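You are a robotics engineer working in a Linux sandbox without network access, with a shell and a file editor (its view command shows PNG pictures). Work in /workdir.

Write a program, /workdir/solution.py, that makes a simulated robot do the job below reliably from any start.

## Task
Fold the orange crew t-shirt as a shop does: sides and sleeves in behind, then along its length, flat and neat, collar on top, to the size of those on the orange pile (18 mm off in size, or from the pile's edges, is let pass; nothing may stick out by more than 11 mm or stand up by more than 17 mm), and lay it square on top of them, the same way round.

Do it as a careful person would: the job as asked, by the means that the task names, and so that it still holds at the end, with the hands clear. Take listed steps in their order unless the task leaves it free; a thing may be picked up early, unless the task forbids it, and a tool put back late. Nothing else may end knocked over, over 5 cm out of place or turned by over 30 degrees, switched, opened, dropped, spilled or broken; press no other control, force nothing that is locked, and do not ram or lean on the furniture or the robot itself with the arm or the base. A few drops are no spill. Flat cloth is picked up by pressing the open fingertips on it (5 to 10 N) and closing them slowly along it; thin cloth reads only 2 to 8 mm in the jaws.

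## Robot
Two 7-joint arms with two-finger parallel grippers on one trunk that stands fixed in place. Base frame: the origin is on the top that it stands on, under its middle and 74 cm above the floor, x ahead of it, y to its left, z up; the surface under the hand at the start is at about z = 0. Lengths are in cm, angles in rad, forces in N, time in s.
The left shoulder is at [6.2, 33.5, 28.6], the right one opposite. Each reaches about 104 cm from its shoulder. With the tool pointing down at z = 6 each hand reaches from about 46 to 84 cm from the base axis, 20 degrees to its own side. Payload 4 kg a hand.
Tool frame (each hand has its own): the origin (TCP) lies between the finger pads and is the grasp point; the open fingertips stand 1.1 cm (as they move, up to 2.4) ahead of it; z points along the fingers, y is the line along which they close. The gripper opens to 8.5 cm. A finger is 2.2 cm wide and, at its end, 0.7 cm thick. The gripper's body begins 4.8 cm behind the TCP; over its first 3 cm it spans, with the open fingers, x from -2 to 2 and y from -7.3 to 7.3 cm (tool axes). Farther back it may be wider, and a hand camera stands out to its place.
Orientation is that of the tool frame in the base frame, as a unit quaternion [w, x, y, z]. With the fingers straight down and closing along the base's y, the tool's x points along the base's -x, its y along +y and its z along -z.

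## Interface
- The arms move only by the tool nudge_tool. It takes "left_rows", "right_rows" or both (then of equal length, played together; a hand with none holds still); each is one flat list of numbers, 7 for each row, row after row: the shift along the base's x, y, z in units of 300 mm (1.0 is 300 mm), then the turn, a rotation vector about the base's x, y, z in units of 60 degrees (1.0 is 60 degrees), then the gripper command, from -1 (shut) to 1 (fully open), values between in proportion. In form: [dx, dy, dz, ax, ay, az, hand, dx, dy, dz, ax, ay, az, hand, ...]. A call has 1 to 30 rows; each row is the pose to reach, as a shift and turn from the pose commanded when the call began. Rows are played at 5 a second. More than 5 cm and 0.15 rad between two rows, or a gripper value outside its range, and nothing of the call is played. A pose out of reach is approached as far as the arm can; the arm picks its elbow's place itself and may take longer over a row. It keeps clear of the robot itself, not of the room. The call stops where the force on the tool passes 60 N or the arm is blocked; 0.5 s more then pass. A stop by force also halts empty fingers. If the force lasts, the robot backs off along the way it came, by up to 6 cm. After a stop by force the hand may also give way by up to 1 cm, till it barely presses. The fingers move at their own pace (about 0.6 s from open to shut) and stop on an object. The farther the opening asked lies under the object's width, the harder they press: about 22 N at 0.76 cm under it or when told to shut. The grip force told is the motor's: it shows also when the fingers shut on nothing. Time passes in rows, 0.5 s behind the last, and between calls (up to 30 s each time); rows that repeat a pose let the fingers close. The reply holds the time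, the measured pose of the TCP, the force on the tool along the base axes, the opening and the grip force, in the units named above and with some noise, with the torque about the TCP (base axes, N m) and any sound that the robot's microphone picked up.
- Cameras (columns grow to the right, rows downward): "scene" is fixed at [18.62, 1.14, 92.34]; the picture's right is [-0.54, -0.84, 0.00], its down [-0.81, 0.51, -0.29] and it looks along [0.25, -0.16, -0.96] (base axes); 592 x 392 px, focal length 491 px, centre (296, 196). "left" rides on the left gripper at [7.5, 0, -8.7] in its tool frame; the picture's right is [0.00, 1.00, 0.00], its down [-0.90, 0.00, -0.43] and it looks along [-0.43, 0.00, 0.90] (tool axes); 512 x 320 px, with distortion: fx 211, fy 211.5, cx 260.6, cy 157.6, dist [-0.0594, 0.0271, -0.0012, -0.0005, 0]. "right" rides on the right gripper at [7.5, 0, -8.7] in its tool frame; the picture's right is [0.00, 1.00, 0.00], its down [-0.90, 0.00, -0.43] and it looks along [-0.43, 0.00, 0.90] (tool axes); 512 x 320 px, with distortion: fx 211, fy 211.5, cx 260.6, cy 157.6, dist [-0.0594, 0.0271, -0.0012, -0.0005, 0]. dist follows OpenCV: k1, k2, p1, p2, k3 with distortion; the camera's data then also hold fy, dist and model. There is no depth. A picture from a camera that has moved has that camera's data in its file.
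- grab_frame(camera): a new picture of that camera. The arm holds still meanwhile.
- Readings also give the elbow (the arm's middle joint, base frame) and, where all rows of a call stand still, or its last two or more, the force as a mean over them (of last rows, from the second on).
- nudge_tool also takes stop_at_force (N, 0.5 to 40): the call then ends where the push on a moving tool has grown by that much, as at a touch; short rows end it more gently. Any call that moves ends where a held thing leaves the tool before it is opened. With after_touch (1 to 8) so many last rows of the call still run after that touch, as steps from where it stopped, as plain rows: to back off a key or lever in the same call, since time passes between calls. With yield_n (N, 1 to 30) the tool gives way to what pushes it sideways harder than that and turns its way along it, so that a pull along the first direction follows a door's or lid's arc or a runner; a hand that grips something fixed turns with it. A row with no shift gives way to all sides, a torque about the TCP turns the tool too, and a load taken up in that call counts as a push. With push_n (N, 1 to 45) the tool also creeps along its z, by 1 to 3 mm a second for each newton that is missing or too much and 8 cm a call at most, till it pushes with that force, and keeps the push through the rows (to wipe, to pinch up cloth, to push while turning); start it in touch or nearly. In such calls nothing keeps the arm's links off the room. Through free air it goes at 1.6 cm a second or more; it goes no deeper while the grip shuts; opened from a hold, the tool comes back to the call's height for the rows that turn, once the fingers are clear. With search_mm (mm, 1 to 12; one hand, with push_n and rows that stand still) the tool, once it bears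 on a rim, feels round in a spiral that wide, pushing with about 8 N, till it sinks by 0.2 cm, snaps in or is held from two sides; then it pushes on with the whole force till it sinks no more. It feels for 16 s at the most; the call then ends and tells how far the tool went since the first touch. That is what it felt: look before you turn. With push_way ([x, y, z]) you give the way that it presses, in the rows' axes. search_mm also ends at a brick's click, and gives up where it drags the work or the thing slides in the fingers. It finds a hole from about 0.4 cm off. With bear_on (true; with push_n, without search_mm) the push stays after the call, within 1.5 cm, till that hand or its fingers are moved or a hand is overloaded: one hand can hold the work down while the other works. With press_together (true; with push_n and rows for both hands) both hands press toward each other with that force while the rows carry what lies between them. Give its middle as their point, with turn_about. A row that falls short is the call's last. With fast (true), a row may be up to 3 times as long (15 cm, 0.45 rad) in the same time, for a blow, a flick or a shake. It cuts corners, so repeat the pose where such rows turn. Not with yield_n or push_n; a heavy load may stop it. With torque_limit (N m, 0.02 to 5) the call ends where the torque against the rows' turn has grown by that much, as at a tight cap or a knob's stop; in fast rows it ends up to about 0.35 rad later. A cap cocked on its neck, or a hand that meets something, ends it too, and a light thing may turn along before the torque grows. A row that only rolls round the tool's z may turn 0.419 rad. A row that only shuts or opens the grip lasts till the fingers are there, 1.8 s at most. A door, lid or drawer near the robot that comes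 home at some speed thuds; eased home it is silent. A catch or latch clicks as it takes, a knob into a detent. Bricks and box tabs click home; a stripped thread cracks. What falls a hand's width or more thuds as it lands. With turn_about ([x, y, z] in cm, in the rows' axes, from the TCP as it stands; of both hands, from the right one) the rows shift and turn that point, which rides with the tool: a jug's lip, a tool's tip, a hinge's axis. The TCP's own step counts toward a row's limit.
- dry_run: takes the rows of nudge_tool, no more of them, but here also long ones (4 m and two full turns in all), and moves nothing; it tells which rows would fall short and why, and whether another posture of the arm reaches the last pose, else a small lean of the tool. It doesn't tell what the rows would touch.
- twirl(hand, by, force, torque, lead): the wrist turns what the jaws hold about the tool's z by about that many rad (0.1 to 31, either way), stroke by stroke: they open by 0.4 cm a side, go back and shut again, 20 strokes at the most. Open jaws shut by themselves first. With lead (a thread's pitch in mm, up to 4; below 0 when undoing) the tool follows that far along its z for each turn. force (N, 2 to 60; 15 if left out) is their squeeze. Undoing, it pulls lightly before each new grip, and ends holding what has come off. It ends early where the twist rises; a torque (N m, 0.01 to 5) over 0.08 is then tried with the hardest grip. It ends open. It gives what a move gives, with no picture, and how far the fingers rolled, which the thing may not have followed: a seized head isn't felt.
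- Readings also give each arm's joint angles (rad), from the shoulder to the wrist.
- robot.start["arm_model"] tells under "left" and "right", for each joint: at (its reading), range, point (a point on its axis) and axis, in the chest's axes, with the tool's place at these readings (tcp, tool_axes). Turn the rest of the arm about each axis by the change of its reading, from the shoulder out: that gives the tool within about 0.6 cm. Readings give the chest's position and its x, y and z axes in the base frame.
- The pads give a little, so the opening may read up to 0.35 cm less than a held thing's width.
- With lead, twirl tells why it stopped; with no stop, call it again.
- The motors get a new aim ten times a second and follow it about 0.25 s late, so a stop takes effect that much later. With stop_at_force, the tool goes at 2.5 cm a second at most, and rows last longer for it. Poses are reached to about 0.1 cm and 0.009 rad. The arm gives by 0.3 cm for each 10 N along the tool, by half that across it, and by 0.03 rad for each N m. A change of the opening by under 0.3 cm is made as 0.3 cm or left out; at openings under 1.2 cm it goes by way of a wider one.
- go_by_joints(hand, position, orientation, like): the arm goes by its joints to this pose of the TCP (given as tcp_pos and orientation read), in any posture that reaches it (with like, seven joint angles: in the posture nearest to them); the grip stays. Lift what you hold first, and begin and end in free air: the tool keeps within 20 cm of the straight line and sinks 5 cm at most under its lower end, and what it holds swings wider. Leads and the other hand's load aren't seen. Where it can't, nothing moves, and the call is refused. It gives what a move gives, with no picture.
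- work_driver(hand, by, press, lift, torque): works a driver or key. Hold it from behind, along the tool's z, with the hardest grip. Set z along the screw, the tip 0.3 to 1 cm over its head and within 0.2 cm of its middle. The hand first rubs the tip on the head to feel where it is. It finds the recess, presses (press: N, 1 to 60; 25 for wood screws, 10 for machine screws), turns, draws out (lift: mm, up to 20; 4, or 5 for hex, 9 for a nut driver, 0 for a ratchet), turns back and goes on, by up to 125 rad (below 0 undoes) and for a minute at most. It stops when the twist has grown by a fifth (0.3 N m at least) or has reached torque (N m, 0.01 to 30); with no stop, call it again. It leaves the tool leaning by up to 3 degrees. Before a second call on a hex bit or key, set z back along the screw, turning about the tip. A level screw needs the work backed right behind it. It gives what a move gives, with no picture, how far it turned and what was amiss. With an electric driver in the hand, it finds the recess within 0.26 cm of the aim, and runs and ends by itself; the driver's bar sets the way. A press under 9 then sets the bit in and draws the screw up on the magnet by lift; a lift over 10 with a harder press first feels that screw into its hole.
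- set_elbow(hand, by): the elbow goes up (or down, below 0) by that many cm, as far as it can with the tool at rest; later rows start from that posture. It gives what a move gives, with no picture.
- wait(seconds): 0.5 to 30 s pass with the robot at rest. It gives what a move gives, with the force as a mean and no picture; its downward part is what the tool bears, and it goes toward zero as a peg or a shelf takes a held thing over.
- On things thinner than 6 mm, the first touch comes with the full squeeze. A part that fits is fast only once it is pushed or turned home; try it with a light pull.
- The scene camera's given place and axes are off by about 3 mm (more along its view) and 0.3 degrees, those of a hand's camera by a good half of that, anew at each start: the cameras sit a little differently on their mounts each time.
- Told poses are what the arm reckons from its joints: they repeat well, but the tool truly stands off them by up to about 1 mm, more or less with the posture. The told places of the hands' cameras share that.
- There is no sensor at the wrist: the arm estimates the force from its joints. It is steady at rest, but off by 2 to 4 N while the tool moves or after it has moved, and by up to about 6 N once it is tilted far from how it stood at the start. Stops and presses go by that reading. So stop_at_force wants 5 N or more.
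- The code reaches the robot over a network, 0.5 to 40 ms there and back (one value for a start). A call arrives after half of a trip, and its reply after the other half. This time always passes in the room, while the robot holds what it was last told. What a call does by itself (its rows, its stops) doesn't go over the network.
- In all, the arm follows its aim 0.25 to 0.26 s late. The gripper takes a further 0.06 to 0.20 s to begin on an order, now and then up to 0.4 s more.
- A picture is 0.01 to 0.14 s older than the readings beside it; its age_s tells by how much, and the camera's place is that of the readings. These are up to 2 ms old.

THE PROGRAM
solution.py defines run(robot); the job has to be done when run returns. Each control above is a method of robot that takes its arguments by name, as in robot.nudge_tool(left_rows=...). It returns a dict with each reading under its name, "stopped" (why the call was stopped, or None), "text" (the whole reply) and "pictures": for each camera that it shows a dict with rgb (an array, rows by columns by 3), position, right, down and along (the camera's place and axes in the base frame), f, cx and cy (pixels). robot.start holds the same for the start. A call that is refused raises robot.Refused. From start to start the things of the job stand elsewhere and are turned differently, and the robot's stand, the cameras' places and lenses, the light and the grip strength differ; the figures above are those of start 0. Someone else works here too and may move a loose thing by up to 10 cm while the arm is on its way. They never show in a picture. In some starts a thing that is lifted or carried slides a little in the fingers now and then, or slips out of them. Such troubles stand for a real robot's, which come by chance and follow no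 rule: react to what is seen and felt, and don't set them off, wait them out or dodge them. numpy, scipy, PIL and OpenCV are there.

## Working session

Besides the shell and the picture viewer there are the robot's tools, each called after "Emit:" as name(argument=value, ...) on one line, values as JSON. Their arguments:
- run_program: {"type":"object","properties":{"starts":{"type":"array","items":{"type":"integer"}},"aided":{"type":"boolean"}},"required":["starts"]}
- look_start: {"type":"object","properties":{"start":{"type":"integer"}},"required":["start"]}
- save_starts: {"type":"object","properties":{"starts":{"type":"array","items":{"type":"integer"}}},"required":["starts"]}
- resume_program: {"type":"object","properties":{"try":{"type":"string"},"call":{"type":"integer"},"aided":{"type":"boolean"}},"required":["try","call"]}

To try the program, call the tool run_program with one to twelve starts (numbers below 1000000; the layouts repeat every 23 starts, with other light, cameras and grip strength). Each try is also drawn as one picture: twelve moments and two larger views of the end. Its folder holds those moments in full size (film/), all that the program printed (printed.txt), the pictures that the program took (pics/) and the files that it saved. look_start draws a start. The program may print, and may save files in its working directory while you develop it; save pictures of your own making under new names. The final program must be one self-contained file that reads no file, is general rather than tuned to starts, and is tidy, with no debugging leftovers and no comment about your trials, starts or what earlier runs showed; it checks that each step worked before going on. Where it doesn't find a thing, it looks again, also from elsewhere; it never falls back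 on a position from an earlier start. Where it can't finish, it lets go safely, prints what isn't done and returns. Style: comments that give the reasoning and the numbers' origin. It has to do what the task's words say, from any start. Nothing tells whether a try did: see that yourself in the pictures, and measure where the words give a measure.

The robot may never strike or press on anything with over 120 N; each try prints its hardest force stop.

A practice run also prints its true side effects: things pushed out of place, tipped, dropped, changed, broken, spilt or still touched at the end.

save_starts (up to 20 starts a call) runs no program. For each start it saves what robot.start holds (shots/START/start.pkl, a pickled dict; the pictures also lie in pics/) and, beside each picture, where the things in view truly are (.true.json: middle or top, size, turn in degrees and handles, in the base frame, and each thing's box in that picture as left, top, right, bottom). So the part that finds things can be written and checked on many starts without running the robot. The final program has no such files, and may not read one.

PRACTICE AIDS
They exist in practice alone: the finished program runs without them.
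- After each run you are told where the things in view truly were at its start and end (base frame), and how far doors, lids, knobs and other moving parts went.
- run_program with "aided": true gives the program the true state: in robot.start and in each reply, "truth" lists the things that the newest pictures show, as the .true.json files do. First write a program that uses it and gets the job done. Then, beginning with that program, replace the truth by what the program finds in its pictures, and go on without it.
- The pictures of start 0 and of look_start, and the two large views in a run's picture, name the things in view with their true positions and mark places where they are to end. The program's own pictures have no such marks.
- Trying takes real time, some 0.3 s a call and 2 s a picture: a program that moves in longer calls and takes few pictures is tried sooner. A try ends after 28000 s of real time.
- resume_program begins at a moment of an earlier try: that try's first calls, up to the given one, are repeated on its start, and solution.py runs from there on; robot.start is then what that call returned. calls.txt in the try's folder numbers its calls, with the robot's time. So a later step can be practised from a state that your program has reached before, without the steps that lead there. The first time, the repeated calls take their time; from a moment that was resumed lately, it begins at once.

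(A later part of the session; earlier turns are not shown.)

```bash
cd /workdir; wc -l src/*.py; cat dev/mk.sh; cat dev/full.py 2>/dev/null; cat src/a_base.py src/b_rig.py
```

```text
   249 src/a_base.py
   349 src/b_rig.py
   226 src/c_see.py
   222 src/d_bench.py
   182 src/e_shirt.py
   459 src/f_hands.py
   453 src/g_job.py
   280 src/h_pile.py
  2420 total
#!/bin/bash
# mk.sh exp.py : build a development solution.py
cd /workdir
cat src/[a-y]_*.py dev/dbg.py dev/dbg2.py > solution.py
for f in "$@"; do cat dev/$f >> solution.py; done
cat >> solution.py <<'X'

def run(robot):
    spy=Spy(robot)
    try: body(spy)
    except Exception: log(traceback.format_exc())
    finally: spy.save()
X
python3 -c "import ast;ast.parse(open('solution.py').read())"
def body(robot):
    j=Job(robot)
    try: j.do(int(open('/workdir/dev/steps.txt').read())); log('RESULT done')
    except (Trouble,Lost) as w: log('RESULT not done',w)
    robot.wait(seconds=.5)
import contextlib
import itertools

import cv2
import numpy as np
from scipy import interpolate, ndimage, optimize
from scipy.spatial.transform import Rotation

HANDS = ("left", "right")
OTHER = {"left": "right", "right": "left"}
UP = np.array([0.0, 0.0, 1.0])
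OPEN = 8.5                      # the gripper's full opening


class Trouble(Exception):
    """A step did not work; the shirt is looked at anew."""


class Lost(Exception):
    """The job cannot be finished."""


# ------------------------------------------------------------------ geometry

def unit(v):
    v = np.asarray(v, float)
    return v / np.maximum(np.linalg.norm(v, axis=-1, keepdims=True), 1e-9)


def norm(v):
    return np.linalg.norm(v, axis=-1)


def dot(a, b):
    return (a * b).sum(-1)


def at(xy, z=0.0):
    """The point over xy at the height z."""
    return np.array([xy[0], xy[1], z], float)


def heading(degrees):
    return np.stack([np.cos(np.radians(degrees)), np.sin(np.radians(degrees))], -1)


def bearing(v):
    return np.degrees(np.arctan2(v[..., 1], v[..., 0]))


def left_of(v):
    return np.stack([-v[..., 1], v[..., 0]], -1)


def wrap(degrees):
    return (degrees + 180.0) % 360.0 - 180.0


def short(value, wanted):
    """By how much a value falls short of the one wanted."""
    return np.maximum(wanted - value, 0.0)


def turned(v, degrees):
    c, s = heading(degrees)
    return np.asarray(v, float) @ np.array([[c, s], [-s, c]])


class Frame:
    """An origin on the top and two directions; as arrays, many frames at once."""

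    def __init__(self, origin, first, second):
        self.origin, self.first, self.second = (np.array(v, float) for v in (origin, first, second))

    def __getitem__(self, i):
        return Frame(self.origin[i], self.first[i], self.second[i])

    def way(self, uv):
        """Directions in the frame as directions on the top."""
        uv = np.asarray(uv, float)
        first, second = (v if uv.ndim == 1 else v[..., None, :] for v in (self.first, self.second))
        return uv[..., :1] * first + uv[..., 1:] * second

    def world(self, uv):
        return self.way(uv) + (self.origin if np.ndim(uv) == 1 else self.origin[..., None, :])

    def local(self, xy):
        return np.stack([dot(xy - self.origin, v) for v in (self.first, self.second)], -1)

    def moved(self, pivot, shift, degrees):
        """This frame, shifted and turned about a point of its own."""
        first = heading(bearing(self.first) + degrees)
        second = left_of(first) * np.expand_dims(self.handedness(), -1)
        return Frame(self.world(pivot) + shift - pivot[0] * first - pivot[1] * second, first, second)

    def handedness(self):
        return np.sign(dot(left_of(self.first), self.second))


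def facing(xy, degrees):
    return Frame(xy, heading(degrees), heading(degrees + 90))


def spin(axis, degrees):
    return Rotation.from_rotvec(unit(axis) * np.radians(degrees)).as_matrix()


def turns(axis, angles):
    """Rotation matrices about one unit axis, for an array of angles in rad."""
    k = np.cross(np.eye(3), axis)
    a = np.asarray(angles, float)[..., None, None]
    return np.eye(3) + np.sin(a) * k + (1 - np.cos(a)) * (k @ k)


def turn_between(r0, r1):
    return Rotation.from_matrix(r1 @ np.swapaxes(r0, -1, -2)).as_rotvec()


def tool_down(closing, lean=(0.0, 0.0)):
    """The tool pointing down and closing along a level direction, then leaned:
    the fingers point toward `lean`, by as many degrees as that vector is long."""
    y = at(unit(closing))
    r = np.column_stack([np.cross(y, -UP), y, -UP])
    return spin(np.cross(at(lean), UP), norm(lean)) @ r if norm(lean) > 1e-6 else r


def fingertip(opening):
    """How far the fingertips stand ahead of the TCP. They swing on 5.7 cm links;
    the arc is fitted to the given 1.1 cm (open) and 2.4 cm (shut)."""
    return 1.1 + 5.715 * (np.sqrt(1 - (opening / 11.43 - 0.103) ** 2) - 0.767)


def tips_at(point, r, opening):
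    """The TCP that sets the fingertips (2.2 cm wide, 0.7 thick) down round a point."""
    return point - r[:, 2] * fingertip(opening) + UP * (np.abs(r[2, :2]) @ (1.1, opening / 2 + 0.35))


# ---------------------------------------------------------------- kinematics

UPPER_ARM, FOREARM, WRIST_TO_TCP = 42.1, 31.45, 30.95      # from the arm model
CAMERA_PLACE = np.array([7.5, 0.0, -8.7])                   # in the tool frame
CAMERA_PITCH = 25.6             # degrees by which it looks in toward the fingers

# The hand as spheres in the tool frame (x, y, z, radius): fingers, knuckles,
# body, flange, hand camera, and the housing that stands out behind that.
HAND_SPHERES = np.array([
    [0, 1.6, 0.5, 1.6], [0, -1.6, 0.5, 1.6], [0, 3.8, -5.5, 3.0], [0, -3.8, -5.5, 3.0],
    [0, 0, -10.5, 4.3], [0, 0, -17, 4.5], [0, 0, -24, 4.5],
    [7.7, 0, -10, 2.8], [5.5, 2.3, -16.5, 3.0], [5.5, -2.3, -16.5, 3.0]])
ARM_RADII = np.array([5.2] * 4 + [5.2] * 4 + [5.8] + [4.6] * 3 + [5.2])
RADII = np.r_[ARM_RADII, HAND_SPHERES[:, 3]]
N_COLUMN, ELBOW = 4, 8          # the first spheres are the fixed column


class Arm:
    """One arm's kinematics, for many postures at once (rows of seven angles)."""

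    def __init__(self, start, hand):
        model = start["arm_model"][hand]
        chest = np.array(start["chest position"])
        self.reading = np.array(model["at"])
        self.low, self.high = np.array(model["range"]).T
        self.points = np.array(model["point"]) + chest
        self.axes = unit(model["axis"])
        self.tcp = np.array(model["tcp"]) + chest
        self.tool = Rotation.from_matrix(np.array(model["tool_axes"]).T).as_matrix()
        _, self.upright, points, axes = (v[0] for v in self.forward(np.zeros((1, 7))))
        self.shoulder = at(points[0], points[1, 2])
        # Upright, the joints' axes alternate between +-z and +-y.
        self.signs = np.sign(axes[:, 1] + axes[:, 2])

    def forward(self, q):
        """TCP, tool axes, and each joint's point and axis."""
        r, shift = np.tile(np.eye(3), (len(q), 1, 1)), np.zeros((len(q), 3))
        points, axes = [], []
        for i in range(7):
            points.append(r @ self.points[i] + shift)
            axes.append(r @ self.axes[i])
            r = r @ turns(self.axes[i], q[:, i] - self.reading[i])
            shift = points[i] - r @ self.points[i]
        return r @ self.tcp + shift, r @ self.tool, np.stack(points, 1), np.stack(axes, 1)

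    def follow(self, q, p, r, steps=2):
        """Least joint motion to a nearby pose: this is how the arm plays rows."""
        for _ in range(steps):
            tcp, tool, points, axes = self.forward(q)
            error = np.concatenate([(p - tcp) / 100, 0.3 * turn_between(tool, r)], 1)
            jac = np.concatenate([np.cross(axes, tcp[:, None] - points) / 100, 0.3 * axes], 2)
            damped = np.swapaxes(jac, 1, 2) @ jac + 1e-4 * np.eye(6)
            q = q + (jac @ np.linalg.solve(damped, error[..., None]))[..., 0]
            q = np.clip(q, self.low, self.high)
        return q

    def postures(self, p, r, swivel):
        """Elbow-up postures for poses, the elbow swung by `swivel` rad about the
        line from the shoulder to the wrist."""
        def zyz(m):
            return (np.arctan2(m[:, 1, 2], m[:, 0, 2]), np.arccos(np.clip(m[:, 2, 2], -1, 1)),
                    np.arctan2(m[:, 2, 1], -m[:, 2, 0]))

        y = np.array([0.0, 1.0, 0.0])
        line = p - WRIST_TO_TCP * r[:, :, 2] - self.shoulder
        d = np.clip(norm(line), 15.0, UPPER_ARM + FOREARM - 0.1)
        elbow = np.arccos((d ** 2 - UPPER_ARM ** 2 - FOREARM ** 2) / (2 * UPPER_ARM * FOREARM))
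        raised = np.arctan2(FOREARM * np.sin(elbow), UPPER_ARM + FOREARM * np.cos(elbow))
        pitch = np.arccos(unit(line)[:, 2]) - raised
        upper = (Rotation.from_rotvec(unit(line) * swivel[:, None]).as_matrix()
                 @ turns(UP, np.arctan2(line[:, 1], line[:, 0])) @ turns(y, pitch))
        a, b, c = zyz(upper)
        back = np.abs(c) > np.pi / 2            # the same posture with less twist
        first = np.c_[a + np.pi * back, np.where(back, -b, b), c + np.pi * back]
        wrist = zyz(np.swapaxes(upper @ turns(y, elbow), 1, 2) @ r @ self.upright.T)
        q = np.c_[first, elbow, np.column_stack(wrist)] * self.signs
        return self.follow((q + np.pi) % (2 * np.pi) - np.pi, p, r, 3)

    def spheres(self, q):
        """Centres of the spheres (see RADII) that stand for the arm and hand."""
        tcp, tool, points, _ = self.forward(q)
        shoulder, elbow, wrist = points[:, 1], points[:, 3], points[:, 5]
        arm = [self.shoulder * [1, 1, f] + 0 * tcp for f in (0.1, 0.4, 0.7, 1.0)]
        arm += [shoulder + (elbow - shoulder) * f for f in (0.2, 0.4, 0.6, 0.8, 1.0)]
        arm += [elbow + (wrist - elbow) * f for f in (0.25, 0.5, 0.75, 1.0)]
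        hand = tcp[:, None] + HAND_SPHERES[:, :3] @ np.swapaxes(tool, 1, 2)
        return np.concatenate([np.stack(arm, 1), hand], 1)

    def outward(self, xy):
        return unit(np.asarray(xy)[:2] - self.shoulder[:2])

    def easy_lean(self, p, wish=(0.0, 0.0), way=None, limit=90.0):
        """The lean of the tool (a vector as in tool_down) nearest to `wish` with which
        the arm is at ease at p: elbow neither stretched nor shut nor behind the
        shoulder, wrist not bent to its stop. It departs from `wish` by `limit`
        degrees at most, along `way` (else toward or away from the shoulder)."""
        change = np.arange(-limit, limit + 1, 2.0)
        leans = wish + change[:, None] * (self.outward(p) if way is None else way)
        size = np.radians(norm(leans))
        pointing = np.c_[unit(leans) * np.sin(size)[:, None], -np.cos(size)]
        line = p - WRIST_TO_TCP * pointing - self.shoulder
        d = norm(line)
        elbow = np.arccos(np.clip((d ** 2 - UPPER_ARM ** 2 - FOREARM ** 2)
                                  / (2 * UPPER_ARM * FOREARM), -1, 1))
        out = unit(line[:, :2])
        pitch = np.arctan2((line[:, :2] * self.outward(p)).sum(1), line[:, 2]) - np.arctan2(
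            FOREARM * np.sin(elbow), UPPER_ARM + FOREARM * np.cos(elbow))
        forearm = np.c_[out * np.sin(pitch + elbow)[:, None], np.cos(pitch + elbow)]
        wrist = np.arccos(np.clip((forearm * pointing).sum(1), -1, 1))
        cost = (np.radians(np.abs(change)) + short(70, d) + short(d, 31)
                + 20 * short(1.8, wrist) + 5 * short(pitch, 0))
        return leans[np.argmin(cost)]


# -------------------------------------------------------------------- motion

ROW_SHIFT, ROW_TURN = 4.8, 0.14     # just under a row's limits (5 cm, 0.15 rad)
SWIVELS = np.array([0.0, 0.3, -0.3, 0.6, -0.6, 0.9, -0.9])


class Plan:
    """For each hand that takes part: its poses, the posture to begin in, and a note
    on which of its ways was picked. A plan for cloth also has the hands' holds, the
    frame that it ends in, and its kind."""
    holds = frame = kind = None

    def __init__(self, cost, poses, postures, notes):
        self.cost, self.poses, self.postures, self.notes = cost, poses, postures, notes

    def __len__(self):
        return len(next(iter(self.poses.values())))

    def leg(self, k):
        return {h: poses[k] for h, poses in self.poses.items()}


def attempt(planner, *arguments):
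    """What a planner finds, or None."""
    try:
        return planner(*arguments)
    except Trouble:
        return None


def cheapest(plans):
    return min(filter(None, plans), key=lambda plan: plan.cost, default=None)


class Rig:
    """The two arms: checks moves on the model, then plays them."""

    def __init__(self, robot):
        self.robot = robot
        self.reply = robot.start
        self.arms = {h: Arm(robot.start, h) for h in HANDS}
        self.walls = []             # (normal, offset): the room is where normal . xy < offset
        self.block = None           # the pile, while the hands are to keep off it
        self.aim = {h: self.pose(h) for h in HANDS}
        self.grip = {h: OPEN for h in HANDS}

    # Readings

    def pose(self, hand):
        w, x, y, z = self.reply[hand + "_orientation"]
        return np.array(self.reply[hand + "_tcp_pos"]), Rotation.from_quat([x, y, z, w]).as_matrix()

    def joints(self, hand):
        return np.array([self.reply[hand + "_joint angles"]])

    def spheres(self, hand):
        return self.arms[hand].spheres(self.joints(hand))

    def force(self, hand):
        return np.array(self.reply[hand + "_wrist_force"])

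    def opening(self, hand):
        return self.reply[hand + "_opening"]

    # Checking moves. Costs under 1 are comfort; from 1 on a move is not made.

    @contextlib.contextmanager
    def on_pile(self):
        """Within this, moves may touch the pile."""
        pile, self.block = self.block, None
        try:
            yield
        finally:
            self.block = pile

    def strain(self, hand, q, spheres):
        """Cost of postures: joints near their stops, links near the walls, the top, the
        pile or the camera's mast, the hand near its own column."""
        arm = self.arms[hand]
        margin = np.minimum(q - arm.low, arm.high - q)
        cost = (short(margin, 0.2) / 0.15).max(1) ** 2
        moving, radii = spheres[:, N_COLUMN:], RADII[N_COLUMN:]
        # With the wrist nearly straight, the true elbow may swing 14 cm off the model's.
        stray = np.interp(np.abs(q[:, 5:6]), (0.5, 0.9), (14, 0)) * (np.arange(N_COLUMN, len(RADII)) == ELBOW)
        for normal, offset in self.walls:
            gap = offset - moving[..., :2] @ normal - radii - stray
            cost += (short(gap.min(1), 8.0) / 5.0) ** 2
        gap = spheres[:, len(ARM_RADII) + 4:, 2] - HAND_SPHERES[4:, 3]      # all but the fingers
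        cost += (short(gap.min(1), 4.5) / 2.5) ** 2
        # The mast's foot stands on the base axis, 6 cm in radius and 15 cm high; its
        # pole rises 9 cm behind that.
        foot = norm(moving - np.clip(moving, [-9, 0, 0], [0, 0, 12])) - 6.0
        pole = norm(moving[..., :2] - (-9, 0)) - 4.0
        cost += (short((np.minimum(foot, pole) - radii).min(1), 4.0) / 3.0) ** 2
        if self.block:
            gap = np.hypot(short(0, self.block.distance(moving[..., :2])), short(self.block.top, moving[..., 2])) - radii
            cost += (short(gap.min(1), 3.0) / 2.5) ** 2
        hand_part = spheres[:, len(ARM_RADII):]
        gap = (norm(hand_part[:, :, None] - spheres[:, None, :N_COLUMN + 2])
               - HAND_SPHERES[:, 3, None] - RADII[:N_COLUMN + 2])
        cost += (short(gap.min((1, 2)), 5.0) / 3.0) ** 2
        return cost

    @staticmethod
    def crowding(a, b):
        """Cost of the two arms' nearness; they are to stay 2 cm apart."""
        gap = norm(a[:, :, None] - b[:, None]) - RADII[:, None] - RADII
        return (short(gap.min((1, 2)), 7.0) / 5.0) ** 2

    def trial(self, hand, ways, start=None):
        """Play one hand's ways, each (price, poses, note), on the model, from every
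        elbow place (or from the posture `start`). Returns the playable ones, best
        first, as (cost, way, first posture, spheres at each pose)."""
        if not ways:
            return []
        arm, swivels = self.arms[hand], SWIVELS if start is None else SWIVELS[:1]
        p, r = (np.repeat([[pose[i] for pose in way[1]] for way in ways], len(swivels), 0) for i in (0, 1))
        swivel = np.tile(swivels, len(ways))
        first = q = arm.postures(p[:, 0], r[:, 0], swivel) if start is None else np.repeat(start, len(p), 0)
        worst, track = np.zeros(len(p)), []
        for k in range(p.shape[1]):
            j = max(k - 1, 0)
            shift, turn = p[:, k] - p[:, j], turn_between(r[:, j], r[:, k])
            # Steps of 15 cm or 0.5 rad are short enough for the linear model.
            parts = int(max(norm(shift).max() / 15, norm(turn).max() / 0.5)) + 1
            for f in np.arange(1, parts + 1) / parts:
                goal = p[:, j] + shift * f
                q = arm.follow(q, goal, Rotation.from_rotvec(turn * f).as_matrix() @ r[:, j], 3)
                spheres = arm.spheres(q)
                missed = short(0.3, norm(arm.forward(q)[0] - goal)) * 3
                worst = np.maximum(worst, self.strain(hand, q, spheres) + missed)
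                if worst.min() >= 1:
                    return []
            track.append(spheres)
        cost = worst + 0.1 * swivel ** 2 + np.repeat([way[0] for way in ways], len(swivels))
        cost = np.where(worst < 1, cost + 0.02 * np.abs(first - self.joints(hand)).max(1), np.inf)
        rank = cost.reshape(len(ways), -1).argsort(1).argsort(1).ravel()    # of each way, the three best
        track = np.stack(track, 1)
        return [(cost[i], ways[i // len(swivels)], first[i], track[i])
                for i in np.argsort(cost) if worst[i] < 1 and rank[i] < 3]

    def rehearse(self, ways, breadth=24):
        """The best plan from ways for one hand or both, or None."""
        tried = {}
        for h in ways:
            tried[h] = self.trial(h, ways[h])[:breadth]
            if not tried[h]:
                return None
        best, least = None, np.inf
        for picks in itertools.product(*tried.values()):
            cost = sum(pick[0] for pick in picks)
            if cost < least and len(picks) == 2:
                near = self.crowding(picks[0][3], picks[1][3]).max()
                cost += near if near < 1 else np.inf
            if cost < least:
                best, least = dict(zip(ways, picks)), cost
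        if best is None:
            return None
        return Plan(least, {h: v[1][1] for h, v in best.items()}, {h: v[2] for h, v in best.items()},
                    {h: v[1][2] for h, v in best.items()})

    def choose(self, prices, build, traits=None, tries=100):
        """Rehearse candidates, the cheapest first; build(i) gives one's ways. Those whose
        traits are like a tried one's are put back. Returns the index and the plan of the best."""
        found, order = None, np.array(prices, float)
        while tries > 0 and order.min() < (found[1].cost - 0.05 if found else 12.0):
            i = order.argmin()
            order[i], tries = np.inf, tries - 1
            if traits is not None:
                order += 0.15 * (norm(traits - traits[i]) < 1)
            plan = self.rehearse(build(i))
            if plan:
                plan.cost += prices[i]
                if found is None or plan.cost < found[1].cost:
                    found = (i, plan)
                if plan.cost < prices[i] + 3:
                    tries = min(tries, 20)
        if found is None:
            raise Trouble("the arms do not reach")
        return found

    def reach(self, hand, xy, way=None, z=2.0, wish=0.0, limit=36.0):
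        """A rough price for a hand at xy, z. Its wrist should be 31 to 69 cm from the
        shoulder; for that the tool may lean along `way` (else as it likes), best by
        `wish` degrees. The columns and the mast's foot want 18 cm."""
        shoulder = self.arms[hand].shoulder
        line = xy - shoulder[:2]
        ahead = norm(line) if way is None else dot(line, way)
        lean = np.linspace(-limit, limit, 13)
        back, up = WRIST_TO_TCP * heading(lean).T[::-1]
        d = np.sqrt(dot(line, line)[..., None] - 2 * ahead[..., None] * back + back ** 2 + (z + up - shoulder[2]) ** 2)
        price = (short(d, 31) / 4) ** 2 + (short(69, d) / 3.5) ** 2 + ((lean - wish) / 70) ** 2
        return (price.min(-1) + (short(norm(line), 18) / 6) ** 2 + (short(np.hypot(norm(xy), z), 19) / 6) ** 2
                + (short(norm(xy - self.arms[OTHER[hand]].shoulder[:2]), 18) / 4) ** 2)

    def tangle(self, places):
        """A rough price for both hands at once: seen from above, the arms should stay
        20 cm apart and not cross."""
        gaps, crossed = [], True
        for hand, side in zip(HANDS, (1, -1)):
            own, other = (places[h] - self.arms[hand].shoulder[:2] for h in (hand, OTHER[hand]))
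            gaps.append(norm(other - own * np.clip(dot(other, own) / dot(own, own), 0, 1)[..., None]))
            crossed = crossed & (side * dot(other, left_of(own)) > 0)
        return (short(np.minimum(*gaps) * np.where(crossed, -1, 1), 20) / 13) ** 2

    # Playing moves

    def play(self, *legs, **options):
        """Straight legs, one after the other. A leg maps a hand to (place, axes,
        opening), where None or nothing keeps a value; "step" shortens its rows and
        "rows" is their least number. Returns why the arms stopped early, or None."""
        hands = [h for h in HANDS if any(h in leg for leg in legs)]
        now = {h: (*self.aim[h], self.grip[h]) for h in hands}
        path = []
        for leg in legs:
            new = {h: tuple(old if value is None else value for value, old
                            in zip((*leg.get(h, ()), None, None, None), now[h])) for h in hands}
            turn = {h: turn_between(now[h][1], new[h][1]) for h in hands}
            size = 3 if options.get("fast") else 1
            n = max(max(norm(new[h][0] - now[h][0]) / leg.get("step", ROW_SHIFT * size),
                        norm(turn[h]) / (ROW_TURN * size)) for h in hands)
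            n = max(int(np.ceil(n)), leg.get("rows", 1))
            for f in np.arange(1, n + 1) / n:
                path.append({h: (now[h][0] + (new[h][0] - now[h][0]) * f,
                                 Rotation.from_rotvec(turn[h] * f).as_matrix() @ now[h][1],
                                 now[h][2] + (new[h][2] - now[h][2]) * f) for h in hands})
            now = new
        for i in range(0, len(path), 30):
            part = path[i:i + 30]
            rows = {h + "_rows": [float(v) for p, r, w in (row[h] for row in part) for v in (
                *((p - self.aim[h][0]) / 30), *(turn_between(self.aim[h][1], r) / (np.pi / 3)),
                np.clip(2 * w / OPEN - 1, -1, 1))] for h in hands}
            self.reply = self.robot.nudge_tool(**rows, **options)
            stopped = self.reply["stopped"]
            for h in hands:
                p, r, self.grip[h] = part[-1][h]
                self.aim[h] = (p, r)
                if norm(self.pose(h)[0] - p) > 2.0 or norm(turn_between(self.pose(h)[1], r)) > 0.12:
                    stopped = stopped or "the pose was not reached"
            if stopped:
                self.aim = {h: self.pose(h) for h in HANDS}
                return stopped
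        return None

    def withdraw(self, *legs):
        """Move hands that are meant to be empty: cloth leaving them is no fault."""
        for leg in legs:
            stopped = self.play(leg)
            if stopped and "left the tool" in stopped:
                stopped = self.play(leg)
            if stopped:
                raise Trouble(stopped)

    def move(self, *legs, **options):
        stopped = self.play(*legs, **options)
        if stopped:
            raise Trouble(stopped)

    def swing(self, hand, q):
        """Take an empty hand to a posture by its joints; where the robot finds no way
        for that, by rows along the joints' straight way."""
        now = self.joints(hand)
        places, axes = self.arms[hand].forward(now + (q - now) * np.linspace(0.1, 1, 10)[:, None])[:2]
        p, r = places[-1], axes[-1]
        x, y, z, w = Rotation.from_matrix(r).as_quat()
        try:
            self.reply = self.robot.go_by_joints(
                hand=hand, position=p.tolist(), orientation=[w, x, y, z], like=q.tolist())
        except self.robot.Refused:
            return self.move(*({hand: pose} for pose in zip(places, axes)))
        self.aim[hand] = (p, r)
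        if self.reply["stopped"] or norm(self.pose(hand)[0] - p) > 1.5:
            self.aim[hand] = self.pose(hand)
            raise Trouble(self.reply["stopped"] or "the posture was not reached")

    def way_cost(self, hand, q0, q1, other):
        """Cost of the joints' straight way past the other arm's spheres."""
        q = q0 + (q1 - q0) * np.linspace(0, 1, 13)[1:, None]
        spheres = self.arms[hand].spheres(q)
        low = short((spheres[:, N_COLUMN:, 2] - RADII[N_COLUMN:]).min(1), 6.0) / 2
        return (self.strain(hand, q, spheres) + self.crowding(spheres, other) + low).max()

    def rests(self, hand):
        """Postures in which a hand is out of the way, on its own side."""
        arm = self.arms[hand]
        side = np.sign(arm.shoulder[1])
        poses = []
        for azimuth, height in itertools.product((0, 20, -15, 45, 70), (35, 50)):
            out = heading(side * azimuth)
            p = at(arm.shoulder[:2] + 42 * out, height)
            poses.append((p, tool_down(-left_of(out), arm.easy_lean(p))))
        p, r = (np.array(v) for v in zip(*poses))
        return arm.postures(p, r, np.zeros(len(p)))

    def take_up(self, postures):
        """Bring the empty hands into postures, one after the other and if need be
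        by way of a rest, so that neither meets the other."""
        now = {h: self.joints(h)[0] for h in HANDS}
        routes = [[(h, postures[h]) for h in order] for order in itertools.permutations(postures)]
        routes += [[(h, q)] + route for route in list(routes) for h in HANDS for q in self.rests(h)]

        def cost(route):
            q, total = dict(now), 0.05 * len(route)
            for h, goal in route:
                total += self.way_cost(h, q[h], goal, self.arms[OTHER[h]].spheres(q[OTHER[h]][None]))
                q[h] = goal
            return total

        direct = min(routes[:len(postures)], key=cost)
        for h, goal in direct if cost(direct) < 0.6 else min(routes, key=cost):
            if np.abs(goal - self.joints(h)[0]).max() > 0.01:
                self.swing(h, goal)

    def make_room(self, hand, q, poses):
        """A posture for the other hand that is clear of this one's coming poses."""
        arm, track = self.arms[hand], [q[None]]
        for (p0, r0), (p1, r1) in zip(poses, poses[1:]):
            for f in (0.25, 0.5, 0.75, 1.0):
                r = Rotation.from_rotvec(turn_between(r0, r1) * f).as_matrix() @ r0
                track.append(arm.follow(track[-1], (p0 + (p1 - p0) * f)[None], r[None], 3))
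        swept = arm.spheres(np.concatenate(track))
        other = OTHER[hand]
        options = np.concatenate([self.joints(other), self.rests(other)])
        spheres = self.arms[other].spheres(options)
        cost = [self.crowding(swept, s[None]).max() for s in spheres]
        cost = cost + self.strain(other, options, spheres) + 0.002 * np.arange(len(options))
        return options[np.argmin(cost)]

    def begin(self, plan):
        """Take up a plan's first poses; a hand without a part makes room."""
        postures = dict(plan.postures)
        if len(postures) == 1:
            (hand, poses), = plan.poses.items()
            postures[OTHER[hand]] = self.make_room(hand, postures[hand], poses)
        self.take_up(postures)

    def raise_elbows(self):
        """An elbow that is swung far out may be near a wall; straight up it is not."""
        for h, arm in self.arms.items():
            p, r = self.pose(h)
            top = arm.spheres(arm.postures(p[None], r[None], np.zeros(1)))[0, ELBOW, 2]
            if top - self.reply[h + "_elbow"][2] > 3:
                self.reply = self.robot.set_elbow(hand=h, by=float(top - self.reply[h + "_elbow"][2] - 1))

    def picture(self, camera):
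        pic = dict(self.robot.grab_frame(camera=camera)["pictures"][camera])
        return Picture(pic, camera, {h: self.spheres(h)[0] for h in HANDS})
```

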